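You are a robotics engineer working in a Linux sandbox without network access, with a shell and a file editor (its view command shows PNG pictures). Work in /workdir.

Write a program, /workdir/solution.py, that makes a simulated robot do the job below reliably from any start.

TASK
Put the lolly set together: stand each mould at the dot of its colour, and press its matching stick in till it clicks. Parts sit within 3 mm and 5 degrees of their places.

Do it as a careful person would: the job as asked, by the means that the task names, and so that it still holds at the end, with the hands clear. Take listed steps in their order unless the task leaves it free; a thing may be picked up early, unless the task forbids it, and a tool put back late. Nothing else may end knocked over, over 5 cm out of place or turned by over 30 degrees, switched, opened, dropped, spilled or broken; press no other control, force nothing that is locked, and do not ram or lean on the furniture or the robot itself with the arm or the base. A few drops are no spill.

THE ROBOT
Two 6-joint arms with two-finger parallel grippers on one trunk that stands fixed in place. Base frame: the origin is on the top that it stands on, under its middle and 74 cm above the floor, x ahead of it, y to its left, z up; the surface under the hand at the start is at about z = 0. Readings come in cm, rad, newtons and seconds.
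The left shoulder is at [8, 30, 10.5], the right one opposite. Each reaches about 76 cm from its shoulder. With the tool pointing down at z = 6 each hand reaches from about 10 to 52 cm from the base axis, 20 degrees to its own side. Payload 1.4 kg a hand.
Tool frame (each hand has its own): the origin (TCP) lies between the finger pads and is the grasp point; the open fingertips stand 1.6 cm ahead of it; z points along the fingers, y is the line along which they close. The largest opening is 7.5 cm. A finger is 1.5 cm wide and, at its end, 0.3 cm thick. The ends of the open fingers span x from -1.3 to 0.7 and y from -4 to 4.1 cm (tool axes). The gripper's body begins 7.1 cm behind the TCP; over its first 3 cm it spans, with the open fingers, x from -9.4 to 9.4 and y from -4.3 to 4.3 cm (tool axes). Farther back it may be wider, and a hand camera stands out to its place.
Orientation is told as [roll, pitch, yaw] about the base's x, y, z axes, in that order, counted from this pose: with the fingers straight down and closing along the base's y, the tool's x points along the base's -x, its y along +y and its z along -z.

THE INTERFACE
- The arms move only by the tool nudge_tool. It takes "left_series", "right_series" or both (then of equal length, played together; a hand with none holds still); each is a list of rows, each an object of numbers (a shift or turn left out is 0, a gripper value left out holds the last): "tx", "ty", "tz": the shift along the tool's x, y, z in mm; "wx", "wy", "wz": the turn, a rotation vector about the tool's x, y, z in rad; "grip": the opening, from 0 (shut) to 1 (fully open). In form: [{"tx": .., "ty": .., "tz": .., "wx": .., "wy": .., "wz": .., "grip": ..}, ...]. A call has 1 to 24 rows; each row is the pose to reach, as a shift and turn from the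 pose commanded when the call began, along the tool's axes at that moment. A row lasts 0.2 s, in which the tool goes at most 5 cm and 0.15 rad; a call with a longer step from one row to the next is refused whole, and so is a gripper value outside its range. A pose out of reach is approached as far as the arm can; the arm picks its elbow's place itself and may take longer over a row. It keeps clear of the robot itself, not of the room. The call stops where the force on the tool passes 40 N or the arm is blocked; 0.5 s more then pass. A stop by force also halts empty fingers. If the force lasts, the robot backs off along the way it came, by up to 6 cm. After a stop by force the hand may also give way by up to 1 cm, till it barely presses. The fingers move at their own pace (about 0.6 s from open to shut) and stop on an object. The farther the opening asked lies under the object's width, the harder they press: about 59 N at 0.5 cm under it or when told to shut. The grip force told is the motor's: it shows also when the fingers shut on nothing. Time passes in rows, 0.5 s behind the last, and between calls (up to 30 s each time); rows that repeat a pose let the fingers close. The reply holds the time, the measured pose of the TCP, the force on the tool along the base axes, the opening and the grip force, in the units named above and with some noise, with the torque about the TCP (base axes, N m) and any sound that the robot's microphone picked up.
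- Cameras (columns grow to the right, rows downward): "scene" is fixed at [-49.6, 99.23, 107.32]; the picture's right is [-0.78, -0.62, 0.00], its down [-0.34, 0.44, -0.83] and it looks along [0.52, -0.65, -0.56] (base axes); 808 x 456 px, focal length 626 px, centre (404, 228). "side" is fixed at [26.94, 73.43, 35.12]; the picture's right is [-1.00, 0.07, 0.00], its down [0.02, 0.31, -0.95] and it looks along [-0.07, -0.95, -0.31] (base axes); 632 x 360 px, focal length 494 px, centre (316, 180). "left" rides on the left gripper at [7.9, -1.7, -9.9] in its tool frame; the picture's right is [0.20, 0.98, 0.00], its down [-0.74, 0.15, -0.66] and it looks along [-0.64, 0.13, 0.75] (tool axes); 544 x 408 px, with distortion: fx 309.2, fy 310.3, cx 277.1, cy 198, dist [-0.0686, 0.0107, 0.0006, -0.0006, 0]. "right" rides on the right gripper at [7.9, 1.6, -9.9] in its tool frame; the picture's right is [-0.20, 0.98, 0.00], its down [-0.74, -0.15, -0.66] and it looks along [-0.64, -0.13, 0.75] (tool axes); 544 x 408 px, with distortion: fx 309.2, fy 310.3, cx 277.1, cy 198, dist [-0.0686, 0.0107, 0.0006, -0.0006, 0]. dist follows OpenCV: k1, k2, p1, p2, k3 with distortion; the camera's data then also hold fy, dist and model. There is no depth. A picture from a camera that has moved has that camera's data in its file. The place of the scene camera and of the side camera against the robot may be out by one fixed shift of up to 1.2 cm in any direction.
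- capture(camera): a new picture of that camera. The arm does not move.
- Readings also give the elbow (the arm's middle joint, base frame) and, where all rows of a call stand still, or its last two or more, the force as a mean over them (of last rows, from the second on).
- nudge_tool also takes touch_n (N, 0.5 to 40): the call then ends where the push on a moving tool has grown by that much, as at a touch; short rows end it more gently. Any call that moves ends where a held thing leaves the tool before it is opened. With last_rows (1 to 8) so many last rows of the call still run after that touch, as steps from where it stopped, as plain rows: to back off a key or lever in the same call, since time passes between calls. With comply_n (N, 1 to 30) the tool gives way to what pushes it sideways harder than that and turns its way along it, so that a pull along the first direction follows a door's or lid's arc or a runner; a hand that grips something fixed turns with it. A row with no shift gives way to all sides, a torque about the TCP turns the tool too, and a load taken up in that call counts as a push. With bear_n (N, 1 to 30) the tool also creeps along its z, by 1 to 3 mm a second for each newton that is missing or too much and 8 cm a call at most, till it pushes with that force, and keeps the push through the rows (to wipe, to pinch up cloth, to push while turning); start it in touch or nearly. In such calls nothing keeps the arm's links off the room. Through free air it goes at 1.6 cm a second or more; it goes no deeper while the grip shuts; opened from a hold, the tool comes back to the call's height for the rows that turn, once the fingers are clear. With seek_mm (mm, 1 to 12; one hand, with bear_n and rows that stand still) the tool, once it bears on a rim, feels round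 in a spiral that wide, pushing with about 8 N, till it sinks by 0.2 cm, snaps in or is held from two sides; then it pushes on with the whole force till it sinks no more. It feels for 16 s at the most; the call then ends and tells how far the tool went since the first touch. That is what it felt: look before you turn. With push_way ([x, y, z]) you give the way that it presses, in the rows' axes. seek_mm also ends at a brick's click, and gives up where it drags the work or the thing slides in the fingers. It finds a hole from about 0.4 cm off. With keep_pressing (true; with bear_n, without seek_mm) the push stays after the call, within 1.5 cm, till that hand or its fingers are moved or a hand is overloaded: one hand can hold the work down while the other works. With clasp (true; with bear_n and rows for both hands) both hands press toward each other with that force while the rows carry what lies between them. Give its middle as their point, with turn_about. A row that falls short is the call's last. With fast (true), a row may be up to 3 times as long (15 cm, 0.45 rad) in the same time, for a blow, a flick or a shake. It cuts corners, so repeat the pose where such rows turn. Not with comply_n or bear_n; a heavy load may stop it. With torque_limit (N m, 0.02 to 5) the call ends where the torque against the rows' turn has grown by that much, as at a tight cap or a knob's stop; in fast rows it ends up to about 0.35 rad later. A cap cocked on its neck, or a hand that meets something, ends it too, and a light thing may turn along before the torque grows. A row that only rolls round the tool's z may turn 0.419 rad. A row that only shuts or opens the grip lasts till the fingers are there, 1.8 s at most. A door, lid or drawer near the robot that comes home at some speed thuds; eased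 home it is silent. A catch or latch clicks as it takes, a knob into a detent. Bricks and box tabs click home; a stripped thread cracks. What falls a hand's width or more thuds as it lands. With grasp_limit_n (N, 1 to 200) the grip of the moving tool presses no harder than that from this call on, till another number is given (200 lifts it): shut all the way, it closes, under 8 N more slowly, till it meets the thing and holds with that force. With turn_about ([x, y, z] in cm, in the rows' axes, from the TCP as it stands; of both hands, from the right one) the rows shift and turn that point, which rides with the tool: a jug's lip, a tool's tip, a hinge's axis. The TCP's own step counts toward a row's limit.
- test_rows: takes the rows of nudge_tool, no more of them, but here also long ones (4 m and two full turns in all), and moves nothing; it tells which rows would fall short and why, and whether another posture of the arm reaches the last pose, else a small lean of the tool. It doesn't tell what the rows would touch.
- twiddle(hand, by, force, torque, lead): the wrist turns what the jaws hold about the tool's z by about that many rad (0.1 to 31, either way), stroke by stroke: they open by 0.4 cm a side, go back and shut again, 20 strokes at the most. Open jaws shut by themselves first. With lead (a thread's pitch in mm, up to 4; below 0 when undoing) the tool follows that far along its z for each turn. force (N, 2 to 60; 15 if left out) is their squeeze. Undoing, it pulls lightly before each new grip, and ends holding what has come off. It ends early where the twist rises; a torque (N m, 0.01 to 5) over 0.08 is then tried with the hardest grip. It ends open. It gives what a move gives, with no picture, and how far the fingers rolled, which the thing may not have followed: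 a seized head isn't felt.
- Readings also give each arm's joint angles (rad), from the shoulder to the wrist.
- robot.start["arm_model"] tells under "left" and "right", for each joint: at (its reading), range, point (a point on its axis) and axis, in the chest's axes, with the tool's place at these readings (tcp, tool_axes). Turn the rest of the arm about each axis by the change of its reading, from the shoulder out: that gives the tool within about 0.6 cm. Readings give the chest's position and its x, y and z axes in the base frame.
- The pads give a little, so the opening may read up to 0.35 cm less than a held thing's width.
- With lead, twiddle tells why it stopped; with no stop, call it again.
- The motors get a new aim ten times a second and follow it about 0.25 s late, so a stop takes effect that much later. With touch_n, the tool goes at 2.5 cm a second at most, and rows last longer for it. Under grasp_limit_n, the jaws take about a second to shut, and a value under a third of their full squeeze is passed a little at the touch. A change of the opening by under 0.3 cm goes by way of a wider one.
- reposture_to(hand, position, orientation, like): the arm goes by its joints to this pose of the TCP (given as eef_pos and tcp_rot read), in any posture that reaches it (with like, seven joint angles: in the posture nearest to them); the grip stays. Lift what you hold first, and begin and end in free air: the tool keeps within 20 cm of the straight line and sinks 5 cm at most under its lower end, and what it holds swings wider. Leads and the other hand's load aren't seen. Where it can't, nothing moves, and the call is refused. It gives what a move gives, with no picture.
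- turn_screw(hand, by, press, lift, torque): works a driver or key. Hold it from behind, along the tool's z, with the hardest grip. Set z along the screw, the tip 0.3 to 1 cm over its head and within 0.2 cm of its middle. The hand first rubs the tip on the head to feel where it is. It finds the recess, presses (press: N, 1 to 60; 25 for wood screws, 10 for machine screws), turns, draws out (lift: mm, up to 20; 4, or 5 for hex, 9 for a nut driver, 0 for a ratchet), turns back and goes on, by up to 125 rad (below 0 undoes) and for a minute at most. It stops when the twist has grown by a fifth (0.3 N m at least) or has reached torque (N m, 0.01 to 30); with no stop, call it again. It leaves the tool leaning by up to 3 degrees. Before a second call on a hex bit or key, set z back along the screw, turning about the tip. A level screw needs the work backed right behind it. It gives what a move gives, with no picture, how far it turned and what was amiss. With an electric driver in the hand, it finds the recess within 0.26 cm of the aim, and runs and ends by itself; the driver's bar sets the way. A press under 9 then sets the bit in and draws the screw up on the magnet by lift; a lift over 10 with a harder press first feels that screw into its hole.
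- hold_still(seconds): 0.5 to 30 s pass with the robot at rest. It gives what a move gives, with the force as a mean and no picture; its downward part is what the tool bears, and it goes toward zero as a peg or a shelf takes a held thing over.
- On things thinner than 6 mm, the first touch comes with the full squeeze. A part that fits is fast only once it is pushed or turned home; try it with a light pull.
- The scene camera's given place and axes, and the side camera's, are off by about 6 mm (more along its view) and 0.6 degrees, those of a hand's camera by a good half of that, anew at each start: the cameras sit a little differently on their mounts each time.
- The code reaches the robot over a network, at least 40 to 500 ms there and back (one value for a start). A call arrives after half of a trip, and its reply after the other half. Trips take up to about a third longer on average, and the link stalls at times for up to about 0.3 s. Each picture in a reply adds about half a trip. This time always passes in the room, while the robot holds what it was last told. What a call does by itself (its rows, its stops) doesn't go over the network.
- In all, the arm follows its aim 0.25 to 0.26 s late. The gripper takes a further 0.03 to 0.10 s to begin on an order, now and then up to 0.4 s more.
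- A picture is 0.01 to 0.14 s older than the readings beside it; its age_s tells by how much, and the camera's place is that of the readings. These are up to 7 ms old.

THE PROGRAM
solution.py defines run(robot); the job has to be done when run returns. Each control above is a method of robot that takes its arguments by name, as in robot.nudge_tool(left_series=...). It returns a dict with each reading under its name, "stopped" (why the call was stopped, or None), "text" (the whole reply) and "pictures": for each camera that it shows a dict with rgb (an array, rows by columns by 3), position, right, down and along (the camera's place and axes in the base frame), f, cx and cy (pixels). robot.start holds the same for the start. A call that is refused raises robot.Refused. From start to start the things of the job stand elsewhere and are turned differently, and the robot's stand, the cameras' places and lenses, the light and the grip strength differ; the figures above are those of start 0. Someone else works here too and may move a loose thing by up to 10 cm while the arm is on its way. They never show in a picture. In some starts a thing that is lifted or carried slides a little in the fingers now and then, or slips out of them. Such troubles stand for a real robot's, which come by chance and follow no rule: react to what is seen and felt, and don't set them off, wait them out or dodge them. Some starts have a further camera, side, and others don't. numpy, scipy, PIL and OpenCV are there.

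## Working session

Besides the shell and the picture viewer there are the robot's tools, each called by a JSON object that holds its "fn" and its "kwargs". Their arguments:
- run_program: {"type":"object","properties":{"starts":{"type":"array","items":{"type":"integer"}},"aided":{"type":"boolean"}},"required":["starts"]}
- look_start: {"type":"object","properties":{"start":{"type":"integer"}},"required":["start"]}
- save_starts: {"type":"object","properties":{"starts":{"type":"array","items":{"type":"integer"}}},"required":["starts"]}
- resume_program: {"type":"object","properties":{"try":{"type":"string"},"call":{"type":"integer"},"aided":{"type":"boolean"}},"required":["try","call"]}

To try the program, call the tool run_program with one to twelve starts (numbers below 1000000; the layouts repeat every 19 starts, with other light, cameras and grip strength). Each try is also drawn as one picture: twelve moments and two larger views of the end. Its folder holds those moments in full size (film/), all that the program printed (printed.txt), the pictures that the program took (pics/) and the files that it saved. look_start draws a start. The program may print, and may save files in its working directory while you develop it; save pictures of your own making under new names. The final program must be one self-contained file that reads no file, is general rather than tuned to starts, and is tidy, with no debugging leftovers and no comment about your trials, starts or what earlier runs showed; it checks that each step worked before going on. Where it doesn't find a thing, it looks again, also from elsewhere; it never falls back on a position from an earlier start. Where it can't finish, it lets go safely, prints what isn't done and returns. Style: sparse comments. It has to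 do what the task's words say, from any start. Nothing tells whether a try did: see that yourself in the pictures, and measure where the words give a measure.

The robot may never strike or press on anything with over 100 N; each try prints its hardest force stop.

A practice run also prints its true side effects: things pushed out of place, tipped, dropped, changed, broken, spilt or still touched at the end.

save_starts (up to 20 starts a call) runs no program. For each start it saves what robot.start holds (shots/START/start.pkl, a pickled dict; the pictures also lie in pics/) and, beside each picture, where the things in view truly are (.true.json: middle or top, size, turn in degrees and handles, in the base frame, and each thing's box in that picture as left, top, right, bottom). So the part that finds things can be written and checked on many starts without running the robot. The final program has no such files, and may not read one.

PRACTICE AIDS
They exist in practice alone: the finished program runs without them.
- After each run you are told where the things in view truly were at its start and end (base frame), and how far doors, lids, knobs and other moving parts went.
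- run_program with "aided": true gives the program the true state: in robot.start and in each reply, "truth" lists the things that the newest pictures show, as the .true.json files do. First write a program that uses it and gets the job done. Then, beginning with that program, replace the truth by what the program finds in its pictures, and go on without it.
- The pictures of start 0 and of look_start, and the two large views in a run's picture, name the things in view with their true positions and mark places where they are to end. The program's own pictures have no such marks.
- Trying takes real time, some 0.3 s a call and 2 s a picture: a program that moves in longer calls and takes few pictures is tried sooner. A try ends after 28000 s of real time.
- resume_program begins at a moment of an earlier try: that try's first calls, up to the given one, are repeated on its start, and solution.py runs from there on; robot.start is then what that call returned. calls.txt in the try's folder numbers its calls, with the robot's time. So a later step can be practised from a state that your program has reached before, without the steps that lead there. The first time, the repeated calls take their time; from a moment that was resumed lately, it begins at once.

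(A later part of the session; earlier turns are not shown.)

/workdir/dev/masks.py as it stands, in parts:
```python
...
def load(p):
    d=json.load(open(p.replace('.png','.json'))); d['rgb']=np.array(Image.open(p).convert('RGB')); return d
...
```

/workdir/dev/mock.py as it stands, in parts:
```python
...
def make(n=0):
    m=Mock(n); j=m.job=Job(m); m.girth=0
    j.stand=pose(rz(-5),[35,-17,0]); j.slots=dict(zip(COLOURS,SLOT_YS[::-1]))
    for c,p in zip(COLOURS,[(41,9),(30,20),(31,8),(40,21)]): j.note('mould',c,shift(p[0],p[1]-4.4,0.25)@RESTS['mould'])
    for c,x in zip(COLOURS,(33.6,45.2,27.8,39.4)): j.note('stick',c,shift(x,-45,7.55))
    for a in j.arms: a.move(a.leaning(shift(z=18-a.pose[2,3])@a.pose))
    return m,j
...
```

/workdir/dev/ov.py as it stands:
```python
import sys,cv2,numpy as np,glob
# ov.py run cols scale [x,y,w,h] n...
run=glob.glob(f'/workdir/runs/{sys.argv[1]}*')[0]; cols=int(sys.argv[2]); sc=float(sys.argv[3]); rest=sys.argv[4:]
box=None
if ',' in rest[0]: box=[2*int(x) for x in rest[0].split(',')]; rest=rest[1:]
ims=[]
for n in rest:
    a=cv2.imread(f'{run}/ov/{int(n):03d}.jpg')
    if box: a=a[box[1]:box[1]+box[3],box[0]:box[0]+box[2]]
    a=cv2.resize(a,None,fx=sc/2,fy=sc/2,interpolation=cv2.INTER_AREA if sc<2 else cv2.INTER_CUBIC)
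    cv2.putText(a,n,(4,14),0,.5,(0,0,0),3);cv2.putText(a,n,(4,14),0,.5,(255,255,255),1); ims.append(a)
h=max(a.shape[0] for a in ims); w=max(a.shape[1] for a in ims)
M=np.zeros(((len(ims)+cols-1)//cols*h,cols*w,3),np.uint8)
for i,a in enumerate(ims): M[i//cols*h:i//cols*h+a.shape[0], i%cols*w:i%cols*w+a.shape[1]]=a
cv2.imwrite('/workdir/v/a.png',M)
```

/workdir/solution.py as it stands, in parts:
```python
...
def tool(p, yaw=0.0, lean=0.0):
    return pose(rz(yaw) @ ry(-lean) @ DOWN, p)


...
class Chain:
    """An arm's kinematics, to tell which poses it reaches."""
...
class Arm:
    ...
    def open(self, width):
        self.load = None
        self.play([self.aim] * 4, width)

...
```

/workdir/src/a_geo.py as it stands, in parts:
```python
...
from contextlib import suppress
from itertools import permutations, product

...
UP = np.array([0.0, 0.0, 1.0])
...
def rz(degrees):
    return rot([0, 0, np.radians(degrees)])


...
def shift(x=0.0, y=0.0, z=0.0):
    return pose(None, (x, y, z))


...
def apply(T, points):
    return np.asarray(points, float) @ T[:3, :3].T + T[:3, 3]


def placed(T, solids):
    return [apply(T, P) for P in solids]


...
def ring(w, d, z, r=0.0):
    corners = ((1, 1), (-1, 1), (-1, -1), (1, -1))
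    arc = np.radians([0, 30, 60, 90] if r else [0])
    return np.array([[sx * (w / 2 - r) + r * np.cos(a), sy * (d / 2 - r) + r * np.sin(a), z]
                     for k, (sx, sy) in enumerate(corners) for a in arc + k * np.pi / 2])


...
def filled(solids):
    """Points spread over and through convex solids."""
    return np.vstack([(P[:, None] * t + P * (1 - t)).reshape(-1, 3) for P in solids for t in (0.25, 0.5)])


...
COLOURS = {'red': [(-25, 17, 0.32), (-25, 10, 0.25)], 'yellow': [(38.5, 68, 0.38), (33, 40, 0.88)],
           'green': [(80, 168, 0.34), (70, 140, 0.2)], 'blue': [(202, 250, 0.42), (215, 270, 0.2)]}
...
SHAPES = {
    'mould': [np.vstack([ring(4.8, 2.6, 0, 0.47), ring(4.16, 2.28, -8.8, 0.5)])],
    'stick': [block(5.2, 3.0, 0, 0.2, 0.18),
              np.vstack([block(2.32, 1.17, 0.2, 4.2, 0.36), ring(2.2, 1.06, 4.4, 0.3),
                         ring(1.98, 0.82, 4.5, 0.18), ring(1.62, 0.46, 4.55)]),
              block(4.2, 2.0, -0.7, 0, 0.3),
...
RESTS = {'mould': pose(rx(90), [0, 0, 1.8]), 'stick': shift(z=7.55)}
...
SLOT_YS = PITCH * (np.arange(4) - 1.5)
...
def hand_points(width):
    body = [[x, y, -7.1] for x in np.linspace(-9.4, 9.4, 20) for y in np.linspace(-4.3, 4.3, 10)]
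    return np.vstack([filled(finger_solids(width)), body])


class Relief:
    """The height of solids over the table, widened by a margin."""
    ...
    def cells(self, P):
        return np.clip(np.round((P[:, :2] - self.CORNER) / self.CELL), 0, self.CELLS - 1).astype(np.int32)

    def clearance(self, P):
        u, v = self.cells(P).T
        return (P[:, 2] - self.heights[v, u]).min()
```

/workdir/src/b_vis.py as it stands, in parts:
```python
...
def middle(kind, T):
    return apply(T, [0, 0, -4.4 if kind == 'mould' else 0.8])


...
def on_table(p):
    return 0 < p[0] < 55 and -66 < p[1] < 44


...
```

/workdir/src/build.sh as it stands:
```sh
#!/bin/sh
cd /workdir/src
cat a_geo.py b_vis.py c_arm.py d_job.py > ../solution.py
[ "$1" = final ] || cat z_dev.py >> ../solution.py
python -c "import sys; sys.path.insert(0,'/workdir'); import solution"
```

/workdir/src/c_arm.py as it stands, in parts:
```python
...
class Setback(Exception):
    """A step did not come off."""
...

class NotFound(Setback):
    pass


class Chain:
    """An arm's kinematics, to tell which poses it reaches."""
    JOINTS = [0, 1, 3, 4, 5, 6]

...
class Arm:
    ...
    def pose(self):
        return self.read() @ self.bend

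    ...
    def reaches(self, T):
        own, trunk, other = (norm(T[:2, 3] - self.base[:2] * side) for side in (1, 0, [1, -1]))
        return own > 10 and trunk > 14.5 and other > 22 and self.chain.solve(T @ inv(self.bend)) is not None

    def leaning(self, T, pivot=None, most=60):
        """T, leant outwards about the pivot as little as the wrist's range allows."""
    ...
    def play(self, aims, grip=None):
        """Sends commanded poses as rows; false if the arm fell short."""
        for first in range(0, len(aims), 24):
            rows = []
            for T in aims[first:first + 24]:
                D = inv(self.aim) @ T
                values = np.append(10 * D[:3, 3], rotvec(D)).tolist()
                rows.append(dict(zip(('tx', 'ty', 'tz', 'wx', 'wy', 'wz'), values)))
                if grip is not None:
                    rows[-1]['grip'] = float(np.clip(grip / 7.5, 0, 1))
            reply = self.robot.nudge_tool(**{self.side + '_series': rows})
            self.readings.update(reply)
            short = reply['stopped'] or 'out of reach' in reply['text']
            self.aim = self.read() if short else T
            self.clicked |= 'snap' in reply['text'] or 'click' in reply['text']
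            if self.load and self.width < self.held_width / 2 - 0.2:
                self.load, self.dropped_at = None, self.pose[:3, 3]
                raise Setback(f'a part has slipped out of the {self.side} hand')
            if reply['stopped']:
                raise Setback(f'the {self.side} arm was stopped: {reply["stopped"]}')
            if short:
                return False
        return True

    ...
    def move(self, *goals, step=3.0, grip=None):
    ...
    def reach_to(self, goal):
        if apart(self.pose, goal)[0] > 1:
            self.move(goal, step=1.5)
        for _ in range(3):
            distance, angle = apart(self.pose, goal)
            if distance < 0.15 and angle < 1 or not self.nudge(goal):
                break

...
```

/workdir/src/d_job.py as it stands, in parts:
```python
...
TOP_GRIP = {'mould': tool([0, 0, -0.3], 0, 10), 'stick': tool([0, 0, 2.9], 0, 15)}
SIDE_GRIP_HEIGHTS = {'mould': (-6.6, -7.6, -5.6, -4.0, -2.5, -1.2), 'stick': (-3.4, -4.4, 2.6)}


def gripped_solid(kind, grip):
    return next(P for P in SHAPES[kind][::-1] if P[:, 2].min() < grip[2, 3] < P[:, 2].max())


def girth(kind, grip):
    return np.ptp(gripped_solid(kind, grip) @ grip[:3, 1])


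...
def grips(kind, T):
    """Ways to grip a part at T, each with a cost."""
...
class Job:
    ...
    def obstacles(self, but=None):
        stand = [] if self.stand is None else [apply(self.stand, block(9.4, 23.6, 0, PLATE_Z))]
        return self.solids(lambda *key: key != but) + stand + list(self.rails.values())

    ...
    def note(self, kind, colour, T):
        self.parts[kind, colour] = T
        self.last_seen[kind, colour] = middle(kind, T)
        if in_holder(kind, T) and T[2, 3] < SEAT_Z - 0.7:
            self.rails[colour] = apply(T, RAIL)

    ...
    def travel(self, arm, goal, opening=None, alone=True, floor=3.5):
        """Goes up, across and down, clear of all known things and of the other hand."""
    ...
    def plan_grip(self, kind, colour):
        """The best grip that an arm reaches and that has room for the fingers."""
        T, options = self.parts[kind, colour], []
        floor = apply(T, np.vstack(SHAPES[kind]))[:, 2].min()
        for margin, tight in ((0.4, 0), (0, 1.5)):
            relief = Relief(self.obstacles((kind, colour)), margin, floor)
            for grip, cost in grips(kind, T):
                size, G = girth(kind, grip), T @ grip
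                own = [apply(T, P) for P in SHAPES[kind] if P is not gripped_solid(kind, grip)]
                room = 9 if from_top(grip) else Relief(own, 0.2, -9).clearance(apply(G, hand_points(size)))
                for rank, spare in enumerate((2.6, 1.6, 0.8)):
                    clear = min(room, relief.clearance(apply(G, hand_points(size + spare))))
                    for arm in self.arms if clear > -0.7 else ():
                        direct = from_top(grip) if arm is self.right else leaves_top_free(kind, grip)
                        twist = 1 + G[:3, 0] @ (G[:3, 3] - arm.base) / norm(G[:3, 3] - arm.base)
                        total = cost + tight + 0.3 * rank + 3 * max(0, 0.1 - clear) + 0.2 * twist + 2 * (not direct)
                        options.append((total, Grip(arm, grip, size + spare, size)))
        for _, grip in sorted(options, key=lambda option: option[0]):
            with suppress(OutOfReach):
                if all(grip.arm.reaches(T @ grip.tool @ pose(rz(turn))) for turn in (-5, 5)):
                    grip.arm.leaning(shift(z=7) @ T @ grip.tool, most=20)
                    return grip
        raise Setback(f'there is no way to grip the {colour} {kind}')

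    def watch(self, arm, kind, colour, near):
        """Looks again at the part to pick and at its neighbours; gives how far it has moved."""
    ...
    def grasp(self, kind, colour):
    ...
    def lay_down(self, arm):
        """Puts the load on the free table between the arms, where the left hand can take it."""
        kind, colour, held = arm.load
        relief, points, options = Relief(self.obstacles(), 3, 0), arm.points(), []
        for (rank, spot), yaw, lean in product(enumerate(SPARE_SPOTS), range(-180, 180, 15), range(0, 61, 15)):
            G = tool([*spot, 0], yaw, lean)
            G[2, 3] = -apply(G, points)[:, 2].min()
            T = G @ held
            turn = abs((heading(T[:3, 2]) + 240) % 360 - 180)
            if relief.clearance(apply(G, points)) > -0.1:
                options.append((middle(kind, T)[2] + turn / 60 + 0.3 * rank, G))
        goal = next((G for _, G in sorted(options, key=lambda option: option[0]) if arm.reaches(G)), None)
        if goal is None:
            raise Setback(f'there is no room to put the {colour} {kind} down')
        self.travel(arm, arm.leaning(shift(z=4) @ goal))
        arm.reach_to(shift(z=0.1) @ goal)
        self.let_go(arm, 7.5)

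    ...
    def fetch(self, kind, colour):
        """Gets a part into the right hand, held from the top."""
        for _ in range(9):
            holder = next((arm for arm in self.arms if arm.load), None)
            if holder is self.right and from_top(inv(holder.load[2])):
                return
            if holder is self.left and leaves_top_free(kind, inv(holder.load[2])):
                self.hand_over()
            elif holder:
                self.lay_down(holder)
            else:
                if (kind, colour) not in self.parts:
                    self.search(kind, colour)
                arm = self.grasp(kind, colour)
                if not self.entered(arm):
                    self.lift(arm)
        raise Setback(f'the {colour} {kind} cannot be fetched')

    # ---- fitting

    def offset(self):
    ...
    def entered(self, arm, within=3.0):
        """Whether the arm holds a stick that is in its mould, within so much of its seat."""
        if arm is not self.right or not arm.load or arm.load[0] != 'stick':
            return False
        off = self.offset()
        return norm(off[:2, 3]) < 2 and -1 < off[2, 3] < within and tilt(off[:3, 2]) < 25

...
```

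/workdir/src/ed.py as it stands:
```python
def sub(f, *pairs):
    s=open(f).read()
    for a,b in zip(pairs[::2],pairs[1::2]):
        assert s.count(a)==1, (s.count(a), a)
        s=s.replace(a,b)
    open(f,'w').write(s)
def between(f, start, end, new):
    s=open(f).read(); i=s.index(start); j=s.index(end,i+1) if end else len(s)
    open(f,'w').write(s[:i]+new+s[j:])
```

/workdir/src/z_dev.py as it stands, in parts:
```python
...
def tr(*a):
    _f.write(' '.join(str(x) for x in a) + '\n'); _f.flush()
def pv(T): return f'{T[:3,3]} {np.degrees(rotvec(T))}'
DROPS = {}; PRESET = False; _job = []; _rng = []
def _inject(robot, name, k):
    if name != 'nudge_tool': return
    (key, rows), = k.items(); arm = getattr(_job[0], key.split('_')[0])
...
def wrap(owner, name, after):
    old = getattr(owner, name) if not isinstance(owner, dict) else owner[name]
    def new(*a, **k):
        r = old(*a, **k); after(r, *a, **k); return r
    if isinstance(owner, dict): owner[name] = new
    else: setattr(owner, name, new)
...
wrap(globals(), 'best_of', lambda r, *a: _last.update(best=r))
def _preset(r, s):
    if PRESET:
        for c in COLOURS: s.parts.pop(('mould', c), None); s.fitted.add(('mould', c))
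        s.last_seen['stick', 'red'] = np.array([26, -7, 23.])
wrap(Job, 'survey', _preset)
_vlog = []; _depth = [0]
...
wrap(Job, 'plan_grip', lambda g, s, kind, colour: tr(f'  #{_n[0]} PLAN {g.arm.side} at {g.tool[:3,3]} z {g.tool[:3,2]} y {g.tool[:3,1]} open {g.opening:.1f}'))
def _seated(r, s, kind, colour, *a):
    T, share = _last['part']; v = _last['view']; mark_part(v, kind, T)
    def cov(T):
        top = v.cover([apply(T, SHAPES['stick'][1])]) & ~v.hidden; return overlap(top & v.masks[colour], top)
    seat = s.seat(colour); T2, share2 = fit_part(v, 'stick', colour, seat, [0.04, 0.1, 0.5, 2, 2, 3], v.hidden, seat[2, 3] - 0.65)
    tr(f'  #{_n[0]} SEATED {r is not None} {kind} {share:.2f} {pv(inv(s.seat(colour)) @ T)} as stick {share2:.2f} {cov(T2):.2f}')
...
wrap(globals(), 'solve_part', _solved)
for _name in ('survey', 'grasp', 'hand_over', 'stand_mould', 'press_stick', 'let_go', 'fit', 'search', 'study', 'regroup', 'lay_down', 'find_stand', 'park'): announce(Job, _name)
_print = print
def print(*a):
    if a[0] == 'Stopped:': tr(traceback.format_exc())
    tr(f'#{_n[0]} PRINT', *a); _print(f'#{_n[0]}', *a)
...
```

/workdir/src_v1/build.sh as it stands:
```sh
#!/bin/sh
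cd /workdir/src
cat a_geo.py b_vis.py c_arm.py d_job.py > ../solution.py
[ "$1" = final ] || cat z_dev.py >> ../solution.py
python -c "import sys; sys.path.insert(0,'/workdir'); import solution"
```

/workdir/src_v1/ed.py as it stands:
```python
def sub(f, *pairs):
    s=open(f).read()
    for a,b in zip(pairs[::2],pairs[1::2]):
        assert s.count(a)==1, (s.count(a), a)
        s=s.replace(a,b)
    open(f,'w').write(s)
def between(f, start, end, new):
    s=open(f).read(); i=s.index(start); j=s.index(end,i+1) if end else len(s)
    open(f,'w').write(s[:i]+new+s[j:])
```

```bash
cd /workdir; cat > dev/t111.py <<'E'
import sys; sys.path.insert(0,'/workdir/dev')
from mock import *
m,j=make()
def lying(mid,yaw): 
    T=pose(rz(yaw))@RESTS['mould']; return shift(*(np.array(mid)-middle('mould',T)))@T
j.parts={k:v for k,v in j.parts.items() if k[0]=='stick'}
j.parts['mould','yellow']=lying([38.01,21.81,1.6],-5.3)
j.parts['mould','blue']=lying([44.54,21.33,0.61],-2.9)
j.parts['mould','green']=lying([33.32,9.61,1.72],-2.1)
kind,colour='mould','yellow'
T=j.parts[kind,colour]
floor = apply(T, np.vstack(SHAPES[kind]))[:, 2].min()
for margin in (0.4,0):
    relief = Relief(j.obstacles((kind, colour)), margin, floor)
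    for grip,cost in grips(kind,T):
        G=T@grip; size=girth(kind,grip)
        print(margin, np.round(grip[:3,3],1), np.round(grip[:3,2],2), np.round(grip[:3,1],1), [round(float(relief.clearance(apply(G,hand_points(size+s)))),2) for s in (2.6,1.6,.8)], j.left.reaches(G))
try: print(j.plan_grip(kind,colour))
except Setback as e: print(e)
E
python dev/t111.py | awk 'NR<=16 || (NR>60 && NR<76)'; python dev/t111.py | tail -3
```

```text
#0 0.4 [ 0.   0.8 -6.6] [ 0.   -0.97  0.26] [ 1.  0. -0.] [-1.27, 0.04, 0.34] True
#0 0.4 [ 0.   0.8 -6.6] [ 0. -1. -0.] [ 1.  0. -0.] [-1.16, -0.13, 0.45] True
#0 0.4 [ 0.   0.8 -6.6] [ 0.   -0.87  0.5 ] [ 1.  0. -0.] [-1.27, -0.09, 0.34] True
#0 0.4 [ 0.   0.8 -6.6] [ 0.   -0.71  0.71] [ 1.  0. -0.] [-1.14, -0.2, 0.42] True
#0 0.4 [ 0.   0.8 -6.6] [-0.   -0.97 -0.26] [ 1.  0. -0.] [-1.22, 0.06, 0.39] True
#0 0.4 [ 0.   0.8 -7.6] [ 0.   -0.97  0.26] [ 1.  0. -0.] [-1.27, 0.34, 0.34] True
#0 0.4 [ 0.   0.8 -7.6] [ 0. -1. -0.] [ 1.  0. -0.] [-1.16, 0.45, 0.45] True
#0 0.4 [ 0.   0.8 -7.6] [ 0.   -0.87  0.5 ] [ 1.  0. -0.] [-1.27, 0.21, 0.34] True
#0 0.4 [ 0.   0.8 -7.6] [ 0.   -0.71  0.71] [ 1.  0. -0.] [-1.14, 0.05, 0.42] True
#0 0.4 [ 0.   0.8 -7.6] [-0.   -0.97 -0.26] [ 1.  0. -0.] [-1.22, 0.39, 0.39] True
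#0 0.4 [ 0.   0.8 -5.6] [ 0.   -0.97  0.26] [ 1.  0. -0.] [-1.27, 0.34, 0.34] True
#0 0.4 [ 0.   0.8 -5.6] [ 0. -1. -0.] [ 1.  0. -0.] [-1.16, 0.45, 0.45] True
#0 0.4 [ 0.   0.8 -5.6] [ 0.   -0.87  0.5 ] [ 1.  0. -0.] [-1.27, 0.21, 0.34] True
#0 0.4 [ 0.   0.8 -5.6] [ 0.   -0.71  0.71] [ 1.  0. -0.] [-1.14, 0.05, 0.42] True
#0 0.4 [ 0.   0.8 -5.6] [-0.   -0.97 -0.26] [ 1.  0. -0.] [-1.22, 0.39, 0.39] True
#0 0.4 [ 0.   0.7 -4. ] [ 0.   -0.97  0.26] [ 1.  0. -0.] [-1.27, 0.04, 0.34] True
#0 0 [ 0.   0.8 -6.6] [ 0.   -0.97  0.26] [ 1.  0. -0.] [-0.61, 0.34, 0.34] True
#0 0 [ 0.   0.8 -6.6] [ 0. -1. -0.] [ 1.  0. -0.] [-0.82, 0.45, 0.45] True
#0 0 [ 0.   0.8 -6.6] [ 0.   -0.87  0.5 ] [ 1.  0. -0.] [-0.68, 0.34, 0.34] True
#0 0 [ 0.   0.8 -6.6] [ 0.   -0.71  0.71] [ 1.  0. -0.] [-0.43, 0.42, 0.42] True
#0 0 [ 0.   0.8 -6.6] [-0.   -0.97 -0.26] [ 1.  0. -0.] [-0.41, 0.39, 0.39] True
#0 0 [ 0.   0.8 -7.6] [ 0.   -0.97  0.26] [ 1.  0. -0.] [0.04, 0.34, 0.34] True
#0 0 [ 0.   0.8 -7.6] [ 0. -1. -0.] [ 1.  0. -0.] [-0.13, 0.45, 0.45] True
#0 0 [ 0.   0.8 -7.6] [ 0.   -0.87  0.5 ] [ 1.  0. -0.] [-0.41, 0.34, 0.34] True
#0 0 [ 0.   0.8 -7.6] [ 0.   -0.71  0.71] [ 1.  0. -0.] [-0.29, 0.42, 0.42] True
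#0 0 [ 0.   0.8 -7.6] [-0.   -0.97 -0.26] [ 1.  0. -0.] [0.06, 0.39, 0.39] True
#0 0 [ 0.   0.8 -5.6] [ 0.   -0.97  0.26] [ 1.  0. -0.] [-0.28, 0.34, 0.34] True
#0 0 [ 0.   0.8 -5.6] [ 0. -1. -0.] [ 1.  0. -0.] [-0.13, 0.45, 0.45] True
#0 0 [ 0.   0.8 -5.6] [ 0.   -0.87  0.5 ] [ 1.  0. -0.] [-0.09, 0.34, 0.34] True
#0 0 [ 0.   0.8 -5.6] [ 0.   -0.71  0.71] [ 1.  0. -0.] [-0.2, 0.42, 0.42] True
#0 0 [ 0.   0.8 -5.6] [-0.   -0.97 -0.26] [ 1.  0. -0.] [-0.01, 0.39, 0.39] True
       [-0.26,  0.  , -0.97,  0.75],
       [-0.97, -0.  ,  0.26, -6.6 ],
       [ 0.  ,  0.  ,  0.  ,  1.  ]]), opening=np.float64(6.4), girth=np.float64(4.8))
```

```bash
cd /workdir; python dev/ov.py 020_start111 2 0.6 73 78
```

```text
(no output)
```

View /workdir/v/a.png

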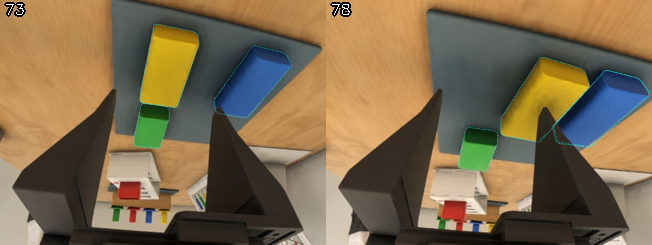

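```bash
cd /workdir; cat > dev/t111.py <<'E'
import sys; sys.path.insert(0,'/workdir/dev')
from mock import *
m,j=make()
st=pickle.load(open('/workdir/runs/020_start111/moves.pkl','rb'))[1]
for a in j.arms: a.chain=Chain(st['arm_model'][a.side], np.array(st['chest position'],float))
def lying(mid,yaw,roll=0): 
    T=pose(rz(yaw))@RESTS['mould']@pose(rz(roll)); return shift(*(np.array(mid)-middle('mould',T)))@T
j.parts={k:v for k,v in j.parts.items() if k[0]=='stick'}
for roll in (0,-5,5,-10,10):
  for r2 in (0,-3,3):
    j.parts['mould','yellow']=lying([38.01,21.81,1.6],-5.3,r2)
    j.parts['mould','blue']=lying([44.54,21.33,0.61],-2.9,roll)
    j.parts['mould','green']=lying([33.32,9.61,1.72],-2.1)
    try: g=j.plan_grip('mould','yellow'); print(roll,r2,g.tool[:3,3],g.opening)
    except Setback as e: print(roll,r2,e)
E
python dev/t111.py; diff runs/020_start111/solution.py solution.py | head; awk -v a=83 -v b=140 '{n=$1; sub("#","",n); n+=0} n>=a && n<=b' runs/020_start111/trace.txt | grep -v "== \(regroup\|grasp\)\|no way" | grep "find\|PLAN\|==" | head -30
```

```text
#0 0 0 [ 0.    0.75 -6.6 ] 6.4
#0 0 -3 [ 0.    0.65 -7.6 ] 6.4
#0 0 3 [-0.    0.65 -6.6 ] 6.4
#0 -5 0 [ 0.    0.75 -6.6 ] 5.6
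#0 -5 -3 [ 0.    0.65 -6.6 ] 5.6
#0 -5 3 [-0.    0.65 -6.6 ] 5.6
#0 5 0 [ 0.    0.75 -6.6 ] 5.6
#0 5 -3 [ 0.    0.65 -6.6 ] 5.6
#0 5 3 [-0.    0.65 -6.6 ] 5.6
#0 -10 0 [ 0.    0.75 -6.6 ] 5.6
#0 -10 -3 [ 0.    0.65 -6.6 ] 5.6
#0 -10 3 [-0.    0.65 -6.6 ] 5.6
#0 10 0 [ 0.    0.75 -6.6 ] 5.6
#0 10 -3 [ 0.    0.65 -6.6 ] 5.6
#0 10 3 [-0.    0.65 -6.6 ] 5.6
#83 t=146.5 == fit ['mould', 'green']
  #83 PLAN left at [ 0.    0.75 -6.58] z [ 0.   -0.97  0.23] y [1. 0. 0.] open 7.4
#83 t=146.5 == park ['right']
  #86 find green mould 0.95 mid [33.33 10.24  1.97] zaxis [-0.03 -1.   -0.04] xhead -1.7 
  #86 PLAN left at [ 0.    0.5  -6.62] z [ 0.   -0.95  0.3 ] y [ 1. -0.  0.] open 7.4
  #89 find green mould 0.89 mid [33.54 10.23  1.88] zaxis [-0.03 -1.   -0.03] xhead -1.5 
  #92 find green mould 0.74 mid [33.74 10.07  1.78] zaxis [-0.03 -1.   -0.01] xhead -1.5 
#97 t=172.3 == hand_over []
#112 t=197.7 == park ['left']
#113 t=202.8 == stand_mould []
#133 t=228.4 == let_go ['right']
#137 t=235.3 == fit ['mould', 'blue']
#138 t=238.8 == fit ['stick', 'red']
  #138 PLAN right at [0.  0.  2.9] z [-0.26  0.   -0.97] y [-0. -1.  0.] open 3.8
  #140 find red stick 0.94 mid [ 33.58 -42.27   8.06] zaxis [-0.01 -0.01  1.  ] xhead 168.0 
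  #140 find yellow stick 0.66 mid [ 45.77 -44.99   8.17] zaxis [-0.02  0.01  1.  ] xhead -10.7 
  #140 find yellow stick 0.21 mid [ 51.96 -28.64   8.81] zaxis [-0.   -0.05  1.  ] xhead 44.4 
  #140 find blue stick 0.77 mid [ 39.95 -43.72   7.87] zaxis [-0.01 -0.    1.  ] xhead 167.6 
  #140 PLAN right at [0.  0.  2.9] z [-0.26  0.   -0.97] y [-0. -1.  0.] open 3.8
```

```bash
cd /workdir/src; python - <<'E'
from ed import *
sub('c_arm.py', """            if self.load and self.width < self.held_width / 2 - 0.2:
""", """            if self.load and (self.width < self.held_width / 2 - 0.2 or 'left the tool' in reply['text']):
""",
"""class NotFound(Setback):
    pass
""", """class NotFound(Setback):
    pass


class NoRoom(Setback):
    pass
""")
sub('a_geo.py', """        return (P[:, 2] - self.heights[v, u]).min()
""", """        return (P[:, 2] - self.heights[v, u]).min()

    @cached_property
    def distances(self):
        free = (self.heights == self.heights.min()).astype(np.uint8)
        outside, inside = (cv2.distanceTransform(mask, cv2.DIST_L2, 5) for mask in (free, 1 - free))
        return self.CELL * (outside - inside)

    def gap(self, P):
        \"\"\"The least level distance of points from the solids, below 0 inside one.\"\"\"
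        u, v = self.cells(P).T
        return self.distances[v, u].min()
""",
"from itertools import", "from functools import cached_property\nfrom itertools import")
sub('d_job.py', """        raise Setback(f'there is no way to grip the {colour} {kind}')
""", """        raise NoRoom(f'there is no way to grip the {colour} {kind}')

    def plan_slide(self, kind, colour):
        \"\"\"The arm, its pose with the fingertips on a hemmed-in part, and a shift into the open.\"\"\"
        T = self.parts[kind, colour]
        body, back = filled(placed(T, SHAPES[kind])), apply(T, BACKS[kind])
        spot = np.append(back[:, :2].mean(0), back[:, 2].max())
        obstacles = self.obstacles((kind, colour))
        relief, ways = Relief(obstacles, 0.4, body[:, 2].min()), []
        for angle, length in product(range(0, 360, 15), (2.5, 5, 7.5)):
            way = rz(angle) @ [length, 0, 0]
            gaps = [relief.gap(body + t * way) for t in np.linspace(0, 1, 6)]
            if min(gaps) > min(gaps[0], 0.2) - 0.25 and gaps[-1] > gaps[0] + 0.5 and on_table(spot + 2 * way):
                ways.append((0.15 * length - min(gaps[-1], 4) + 0.1 * abs(spot[0] + way[0] - 30), way))
        relief = Relief(obstacles + placed(T, SHAPES[kind][:1] if kind == 'stick' else []), 0.2, 0)
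        points, poses = hand_points(SLIDE_OPENING), []
        for arm, yaw, lean in product(self.arms, range(0, 360, 15), (0, 15, 30)):
            G = tool(spot, yaw, lean) @ shift(z=-1.6)
            clear = relief.clearance(apply(G, points))
            if clear > 0:
                out = spot - arm.base
                poses.append((lean / 60 - min(clear, 1.5) + G[:3, 0] @ out / norm(out) + norm(out) / 50, arm, G))
        for (_, way), (_, arm, G) in product(cheapest(ways)[:4], cheapest(poses)[:12]):
            if all(arm.reaches(shift(*step) @ G) for step in (-SLIDE_DEPTH * UP, way, 4 * UP)):
                return arm, inv(T) @ G, way
        raise Setback(f'the {colour} {kind} cannot be slid into the open')

    def slide(self, kind, colour):
        \"\"\"Draws a part away from what hems it in, with the fingertips on its back.\"\"\"
        arm, grip, way = self.plan_slide(kind, colour)
        self.travel(arm, arm.leaning(shift(z=6) @ self.parts[kind, colour] @ grip), SLIDE_OPENING)
        self.watch(arm, kind, colour, 0.3)
        T = self.parts[kind, colour]
        arm.reach_to(shift(z=1) @ T @ grip)
        pressing = shift(z=-SLIDE_DEPTH) @ T @ grip
        arm.move(pressing, shift(*way) @ pressing, step=1.0)
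        self.note(kind, colour, shift(*way) @ T)
        arm.move(arm.leaning(shift(z=7) @ arm.pose), step=1.5)
        arm.open(7.5)
        self.watch(arm, kind, colour, 0.45)
""",
"""def gripped_solid(""", """def cheapest(options):
    return sorted(options, key=lambda option: option[0])


def gripped_solid(""",
"""'stick': (-3.4, -4.4, 2.6)}
""", """'stick': (-3.4, -4.4, 2.6)}
BACKS = {'mould': ring(4.5, 2.4, -4.4), 'stick': ring(2.3, 1.2, 2.2)}  # the sections to bear on for sliding
SLIDE_OPENING, SLIDE_DEPTH = 0.6, 1.3
""",
"for _, grip in sorted(options, key=lambda option: option[0]):", "for _, grip in cheapest(options):",
"for _, G in sorted(options, key=lambda option: option[0]) if", "for _, G in cheapest(options) if",
"""                arm = self.grasp(kind, colour)
                if not self.entered(arm):
""", """                try:
                    arm = self.grasp(kind, colour)
                except NoRoom:
                    self.slide(kind, colour)
                    continue
                if not self.entered(arm):
""")
sub('z_dev.py', "'find_stand', 'park'):", "'find_stand', 'park', 'slide'):",
"def _seated(", """wrap(Job, 'plan_slide', lambda r, s, kind, colour: tr(f'  #{_n[0]} SLIDE {r[0].side} at {(s.parts[kind, colour] @ r[1])[:3,3]} z {(s.parts[kind, colour] @ r[1])[:3,2]} x {(s.parts[kind, colour] @ r[1])[:3,0]} way {r[2]}'))
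def _seated(""")
E
./build.sh; cd ..; cat > dev/t109.py <<'E'
import sys; sys.path.insert(0,'/workdir/dev')
from mock import *
m,j=make()
def lying(mid,yaw,roll=0): 
    T=pose(rz(yaw))@RESTS['mould']@pose(rz(roll)); return shift(*(np.array(mid)-middle('mould',T)))@T
j.parts={k:v for k,v in j.parts.items() if k[0]=='stick'}
j.parts['mould','yellow']=lying([38.01,21.81,1.6],-5.3)
j.parts['mould','blue']=lying([43.4,21.75,1.2],-1.4)
j.parts['mould','green']=lying([33.32,9.61,1.72],-2.1)
def show(kind,c):
    try: g=j.plan_grip(kind,c); print('grip',g.tool[:3,3],g.opening)
    except Setback as e: print(e)
    t=time.time(); a,g,w=j.plan_slide(kind,c); G=j.parts[kind,c]@g; print(a.side,G[:3,3],G[:3,2],G[:3,0],w,time.time()-t)
    j.parts[kind,c]=shift(*w)@j.parts[kind,c]
    try: g=j.plan_grip(kind,c); print('grip',g.tool[:3,3],g.opening)
    except Setback as e: print(e)
show('mould','yellow')
m,j=make(); j.stand=pose(rz(7.7),[38.9,-19.8,0]); j.slots=dict(zip(['red','yellow','green','blue'],SLOT_YS[::-1]))
for c in COLOURS: del j.parts['mould',c]; j.fitted.add(('mould',c))
for c in ('red','yellow'): del j.parts['stick',c]; j.fitted.add(('stick',c))
z=np.array([-.21,.94,-.25]); z/=norm(z); x=np.array([np.cos(.29),np.sin(.29),0]); x-=z*(x@z); x/=norm(x)
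T=pose(np.c_[x,np.cross(z,x),z]); j.parts['stick','green']=shift(*(np.array([33.58,-27.26,2.04])-middle('stick',T)))@T
show('stick','green')
E
python dev/t109.py
```

```text
#0 there is no way to grip the yellow mould
#0 left [38.01 21.81  4.4 ] [ 0. -0. -1.] [-0.97  0.26  0.  ] [-4.83  1.29  0.  ] 0.08478689193725586
#0 grip [ 0.    0.75 -6.6 ] 7.4
#0 there is no way to grip the green stick
#0 right [ 32.88 -25.24   3.67] [ 0.25 -0.43 -0.87] [-0.43  0.75 -0.5 ] [-5.3 -5.3  0. ] 0.27877020835876465
#0 grip [-0.   -0.48 -3.53] 3.8
```

{"fn": "run_program", "kwargs": {"starts": [111,109,107]}}

```text
start 111: the program ran to its end; ended at 655 s after 414 calls; force stops 0; side effects: none; picture: runs/021_start111/film.png
truly, at the start (base frame, cm): lolly stand middle [33.4, -16.2, 3.2], turned -76.0 degrees; red lolly mould middle [43.6, 9.2, 2.0], turned -91.0 degrees; yellow lolly mould middle [33.9, 21.8, 2.0], turned -91.0 degrees; green lolly mould middle [33.7, 9.4, 2.0], turned -91.0 degrees; blue lolly mould middle [43.9, 21.6, 2.0], turned -91.0 degrees; red lolly stick middle [33.4, -42.6, 7.0], turned -99.0 degrees; yellow lolly stick middle [45.6, -44.6, 7.0], turned -99.0 degrees; green lolly stick middle [27.3, -41.6, 7.0], turned -99.0 degrees; blue lolly stick middle [39.5, -43.6, 7.0], turned -99.0 degrees; mould board middle [38.8, 15.5, 0.4], turned -91.0 degrees; stick board middle [36.5, -43.1, 3.4], turned -99.0 degrees; wooden tray middle [40.0, 62.2, 1.3], turned -90.0 degrees; folded green t-shirt middle [11.6, 60.8, 3.0], turned -89.0 degrees; folded green t-shirt middle [12.1, 61.3, 1.0], turned -91.0 degrees
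truly, at the end (base frame, cm): lolly stand middle [33.4, -16.2, 3.2], turned -76.0 degrees; red lolly mould middle [31.5, -8.6, 5.3], turned -76.0 degrees; yellow lolly mould middle [32.8, -13.7, 5.3], turned -76.0 degrees; green lolly mould middle [34.0, -18.7, 5.3], turned -76.0 degrees; blue lolly mould middle [35.4, -23.8, 5.3], turned -75.0 degrees; red lolly stick middle [31.5, -8.6, 9.2], turned -76.0 degrees; yellow lolly stick middle [32.9, -13.6, 9.2], turned -76.0 degrees; green lolly stick middle [34.0, -18.7, 9.2], turned -76.0 degrees; blue lolly stick middle [35.4, -23.8, 9.2], turned -76.0 degrees; stick board middle [36.5, -43.1, 3.4], turned -99.0 degrees; mould board middle [38.8, 15.5, 0.4], turned -91.0 degrees; folded green t-shirt middle [11.6, 60.8, 3.0], turned -89.0 degrees; folded green t-shirt middle [12.1, 61.3, 1.0], turned -91.0 degrees; wooden tray middle [40.0, 62.2, 1.3], turned -90.0 degrees; lolly set leaflet middle [63.0, -17.7, 13.3], turned -89.0 degrees
#414 The lolly set is together.
#414 calls 414 cpu 45

start 109: the program ran to its end; ended at 497 s after 405 calls; force stops 0; side effects: none; picture: runs/021_start109/film.png
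truly, at the start (base frame, cm): lolly stand middle [38.5, -19.4, 3.2], turned -79.0 degrees; red lolly mould middle [40.0, 8.8, 2.0], turned -91.0 degrees; yellow lolly mould middle [30.1, 21.4, 2.0], turned -91.0 degrees; green lolly mould middle [30.0, 9.0, 2.0], turned -91.0 degrees; blue lolly mould middle [40.1, 21.2, 2.0], turned -91.0 degrees; red lolly stick middle [35.5, -48.8, 7.0], turned -84.0 degrees; yellow lolly stick middle [47.9, -47.5, 7.0], turned -84.0 degrees; green lolly stick middle [29.4, -49.4, 7.0], turned -84.0 degrees; blue lolly stick middle [41.7, -48.1, 7.0], turned -84.0 degrees; mould board middle [35.1, 15.1, 0.4], turned -91.0 degrees; stick board middle [38.6, -48.5, 3.4], turned -84.0 degrees; wooden tray middle [40.0, 62.2, 1.3], turned -90.0 degrees; folded green t-shirt middle [11.6, 60.8, 3.0], turned -89.0 degrees; folded green t-shirt middle [12.1, 61.3, 1.0], turned -91.0 degrees
truly, at the end (base frame, cm): lolly stand middle [38.5, -19.4, 3.2], turned -79.0 degrees; red lolly mould middle [37.1, -11.7, 5.3], turned -79.0 degrees; yellow lolly mould middle [38.0, -16.8, 5.3], turned -79.0 degrees; green lolly mould middle [39.0, -21.9, 5.3], turned -79.0 degrees; blue lolly mould middle [40.1, -27.0, 5.3], turned -79.0 degrees; red lolly stick middle [37.1, -11.7, 9.2], turned -79.0 degrees; yellow lolly stick middle [38.0, -16.8, 9.2], turned -79.0 degrees; green lolly stick middle [39.0, -21.9, 9.1], turned -79.0 degrees; blue lolly stick middle [40.1, -27.0, 9.2], turned -79.0 degrees; stick board middle [38.6, -48.4, 3.4], turned -84.0 degrees; mould board middle [35.1, 15.1, 0.4], turned -91.0 degrees; folded green t-shirt middle [11.6, 60.8, 3.0], turned -89.0 degrees; folded green t-shirt middle [12.1, 61.3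, 1.0], turned -91.0 degrees; wooden tray middle [40.0, 62.2, 1.3], turned -90.0 degrees; lolly set leaflet middle [59.5, -12.5, 13.3], turned -93.0 degrees
#405 The lolly set is together.
#405 calls 405 cpu 45

start 107: the program ran to its end; ended at 515 s after 422 calls; force stops 0; side effects: none; picture: runs/021_start107/film.png
truly, at the start (base frame, cm): lolly stand middle [38.7, -14.6, 3.2], turned -84.0 degrees; red lolly mould middle [42.9, 8.2, 2.0], turned -92.0 degrees; yellow lolly mould middle [33.4, 21.0, 2.0], turned -92.0 degrees; green lolly mould middle [32.9, 8.6, 2.0], turned -92.0 degrees; blue lolly mould middle [43.3, 20.6, 2.0], turned -92.0 degrees; red lolly stick middle [33.5, -47.3, 7.0], turned -97.0 degrees; yellow lolly stick middle [45.8, -48.9, 7.0], turned -97.0 degrees; green lolly stick middle [27.4, -46.6, 7.0], turned -97.0 degrees; blue lolly stick middle [39.7, -48.1, 7.0], turned -97.0 degrees; mould board middle [38.1, 14.6, 0.4], turned -92.0 degrees; stick board middle [36.6, -47.7, 3.4], turned -97.0 degrees; wooden tray middle [40.0, 62.2, 1.3], turned -90.0 degrees; folded green t-shirt middle [11.6, 60.8, 3.0], turned -89.0 degrees
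truly, at the end (base frame, cm): lolly stand middle [38.7, -14.6, 3.2], turned -84.0 degrees; red lolly mould middle [38.0, -6.8, 5.3], turned -84.0 degrees; yellow lolly mould middle [38.5, -12.0, 5.3], turned -84.0 degrees; green lolly mould middle [38.9, -17.1, 5.3], turned -84.0 degrees; blue lolly mould middle [39.6, -22.3, 5.3], turned -84.0 degrees; red lolly stick middle [38.0, -6.8, 9.2], turned -84.0 degrees; yellow lolly stick middle [38.5, -12.0, 9.2], turned -85.0 degrees; green lolly stick middle [39.0, -17.1, 9.2], turned -85.0 degrees; blue lolly stick middle [39.6, -22.3, 9.1], turned -84.0 degrees; stick board middle [36.6, -47.7, 3.4], turned -97.0 degrees; mould board middle [38.1, 14.6, 0.4], turned -92.0 degrees; folded green t-shirt middle [11.6, 60.8, 3.0], turned -89.0 degrees; wooden tray middle [40.0, 62.2, 1.3], turned -90.0 degrees; lolly set leaflet middle [61.9, -14.6, 13.3], turned -87.0 degrees
#194 Trying again: the blue mould has moved
#422 The lolly set is together.
#422 calls 422 cpu 47
```

```bash
cd /workdir/src; python - <<'E'
from ed import *
between('z_dev.py', "def _preset(r, s):", "wrap(Job, 'survey', _preset)", """def _preset(r, s):
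    for key in PRESET: s.parts.pop(key, None); s.fitted.add(key)
    for key, p in LAST.items(): s.parts.pop(key, None); s.last_seen[key] = np.array(p, float)
""")
sub('z_dev.py', "DROPS = {}; PRESET = False; _job", "DROPS = {}\nPRESET = [('mould', 'red')]; LAST = {}\n_job")
E
./build.sh; sed -n 80,86p ../runs/020_start111/calls.txt; sed -n 329,334p ../runs/020_start109/calls.txt
```

```text
80 141.1 s nudge_tool
81 142.6 s nudge_tool
82 144.3 s nudge_tool
83 146.5 s nudge_tool
84 153.3 s nudge_tool
85 156.5 s nudge_tool
86 156.9 s capture
329 422.2 s capture
330 426.6 s nudge_tool
331 428.4 s nudge_tool
332 430.2 s nudge_tool
333 430.3 s capture
334 433.9 s nudge_tool
```

{"fn": "resume_program", "kwargs": {"try": "020_start111", "call": 82}}

```text
start 111: the program ran to its end; ended at 1499 s after 760 calls; force stops 1, the hardest at 40 N; side effects: none; picture: runs/022_start111/film.png
truly, at the start (base frame, cm): lolly stand middle [33.4, -16.2, 3.2], turned -76.0 degrees; red lolly mould middle [43.6, 9.2, 2.0], turned -91.0 degrees; yellow lolly mould middle [33.9, 21.8, 2.0], turned -91.0 degrees; green lolly mould middle [33.7, 9.4, 2.0], turned -91.0 degrees; blue lolly mould middle [43.9, 21.6, 2.0], turned -91.0 degrees; red lolly stick middle [33.4, -42.6, 7.0], turned -99.0 degrees; yellow lolly stick middle [45.6, -44.6, 7.0], turned -99.0 degrees; green lolly stick middle [27.3, -41.6, 7.0], turned -99.0 degrees; blue lolly stick middle [39.5, -43.6, 7.0], turned -99.0 degrees; mould board middle [38.8, 15.5, 0.4], turned -91.0 degrees; stick board middle [36.5, -43.1, 3.4], turned -99.0 degrees; wooden tray middle [40.0, 62.2, 1.3], turned -90.0 degrees; folded green t-shirt middle [11.6, 60.8, 3.0], turned -89.0 degrees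; folded green t-shirt middle [12.1, 61.3, 1.0], turned -91.0 degrees
truly, at the end (base frame, cm): lolly stand middle [33.4, -16.2, 3.2], turned -76.0 degrees; red lolly mould middle [31.5, -8.6, 5.3], turned -76.0 degrees; yellow lolly mould middle [32.8, -13.6, 5.3], turned -76.0 degrees; green lolly mould middle [34.1, -18.7, 5.3], turned -76.0 degrees; blue lolly mould middle [35.3, -23.7, 5.3], turned -76.0 degrees; red lolly stick middle [31.6, -8.6, 9.2], turned -76.0 degrees; yellow lolly stick middle [32.8, -13.6, 9.1], turned -76.0 degrees; green lolly stick middle [34.1, -18.7, 9.2], turned -75.0 degrees; blue lolly stick middle [35.4, -23.7, 9.2], turned -76.0 degrees; stick board middle [36.5, -43.1, 3.4], turned -99.0 degrees; mould board middle [38.8, 15.5, 0.4], turned -91.0 degrees; folded green t-shirt middle [11.6, 60.8, 3.0], turned -89.0 degrees; folded green t-shirt middle [12.1, 61.3, 1.0], turned -91.0 degrees; wooden tray middle [40.0, 62.2, 1.3], turned -90.0 degrees; lolly set leaflet middle [63.0, -17.7, 13.3], turned -89.0 degrees
#102 Trying again: the yellow mould cannot be fetched
#191 Trying again: the yellow mould cannot be fetched
#272 Trying again: the yellow mould cannot be fetched
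#332 Trying again: the left arm was stopped: stopped in row 1 (left hand): the force on the tool passed its limit at 40 N (the readings are from after the stop); the commanded pose is now the measured one
#351 Trying again: the left hand did not arrive
#360 Trying again: the left hand did not arrive
#369 Trying again: the left hand did not arrive
#388 Trying again: the left hand did not arrive
#757 The lolly set is together.
#757 calls 757 cpu 105
```

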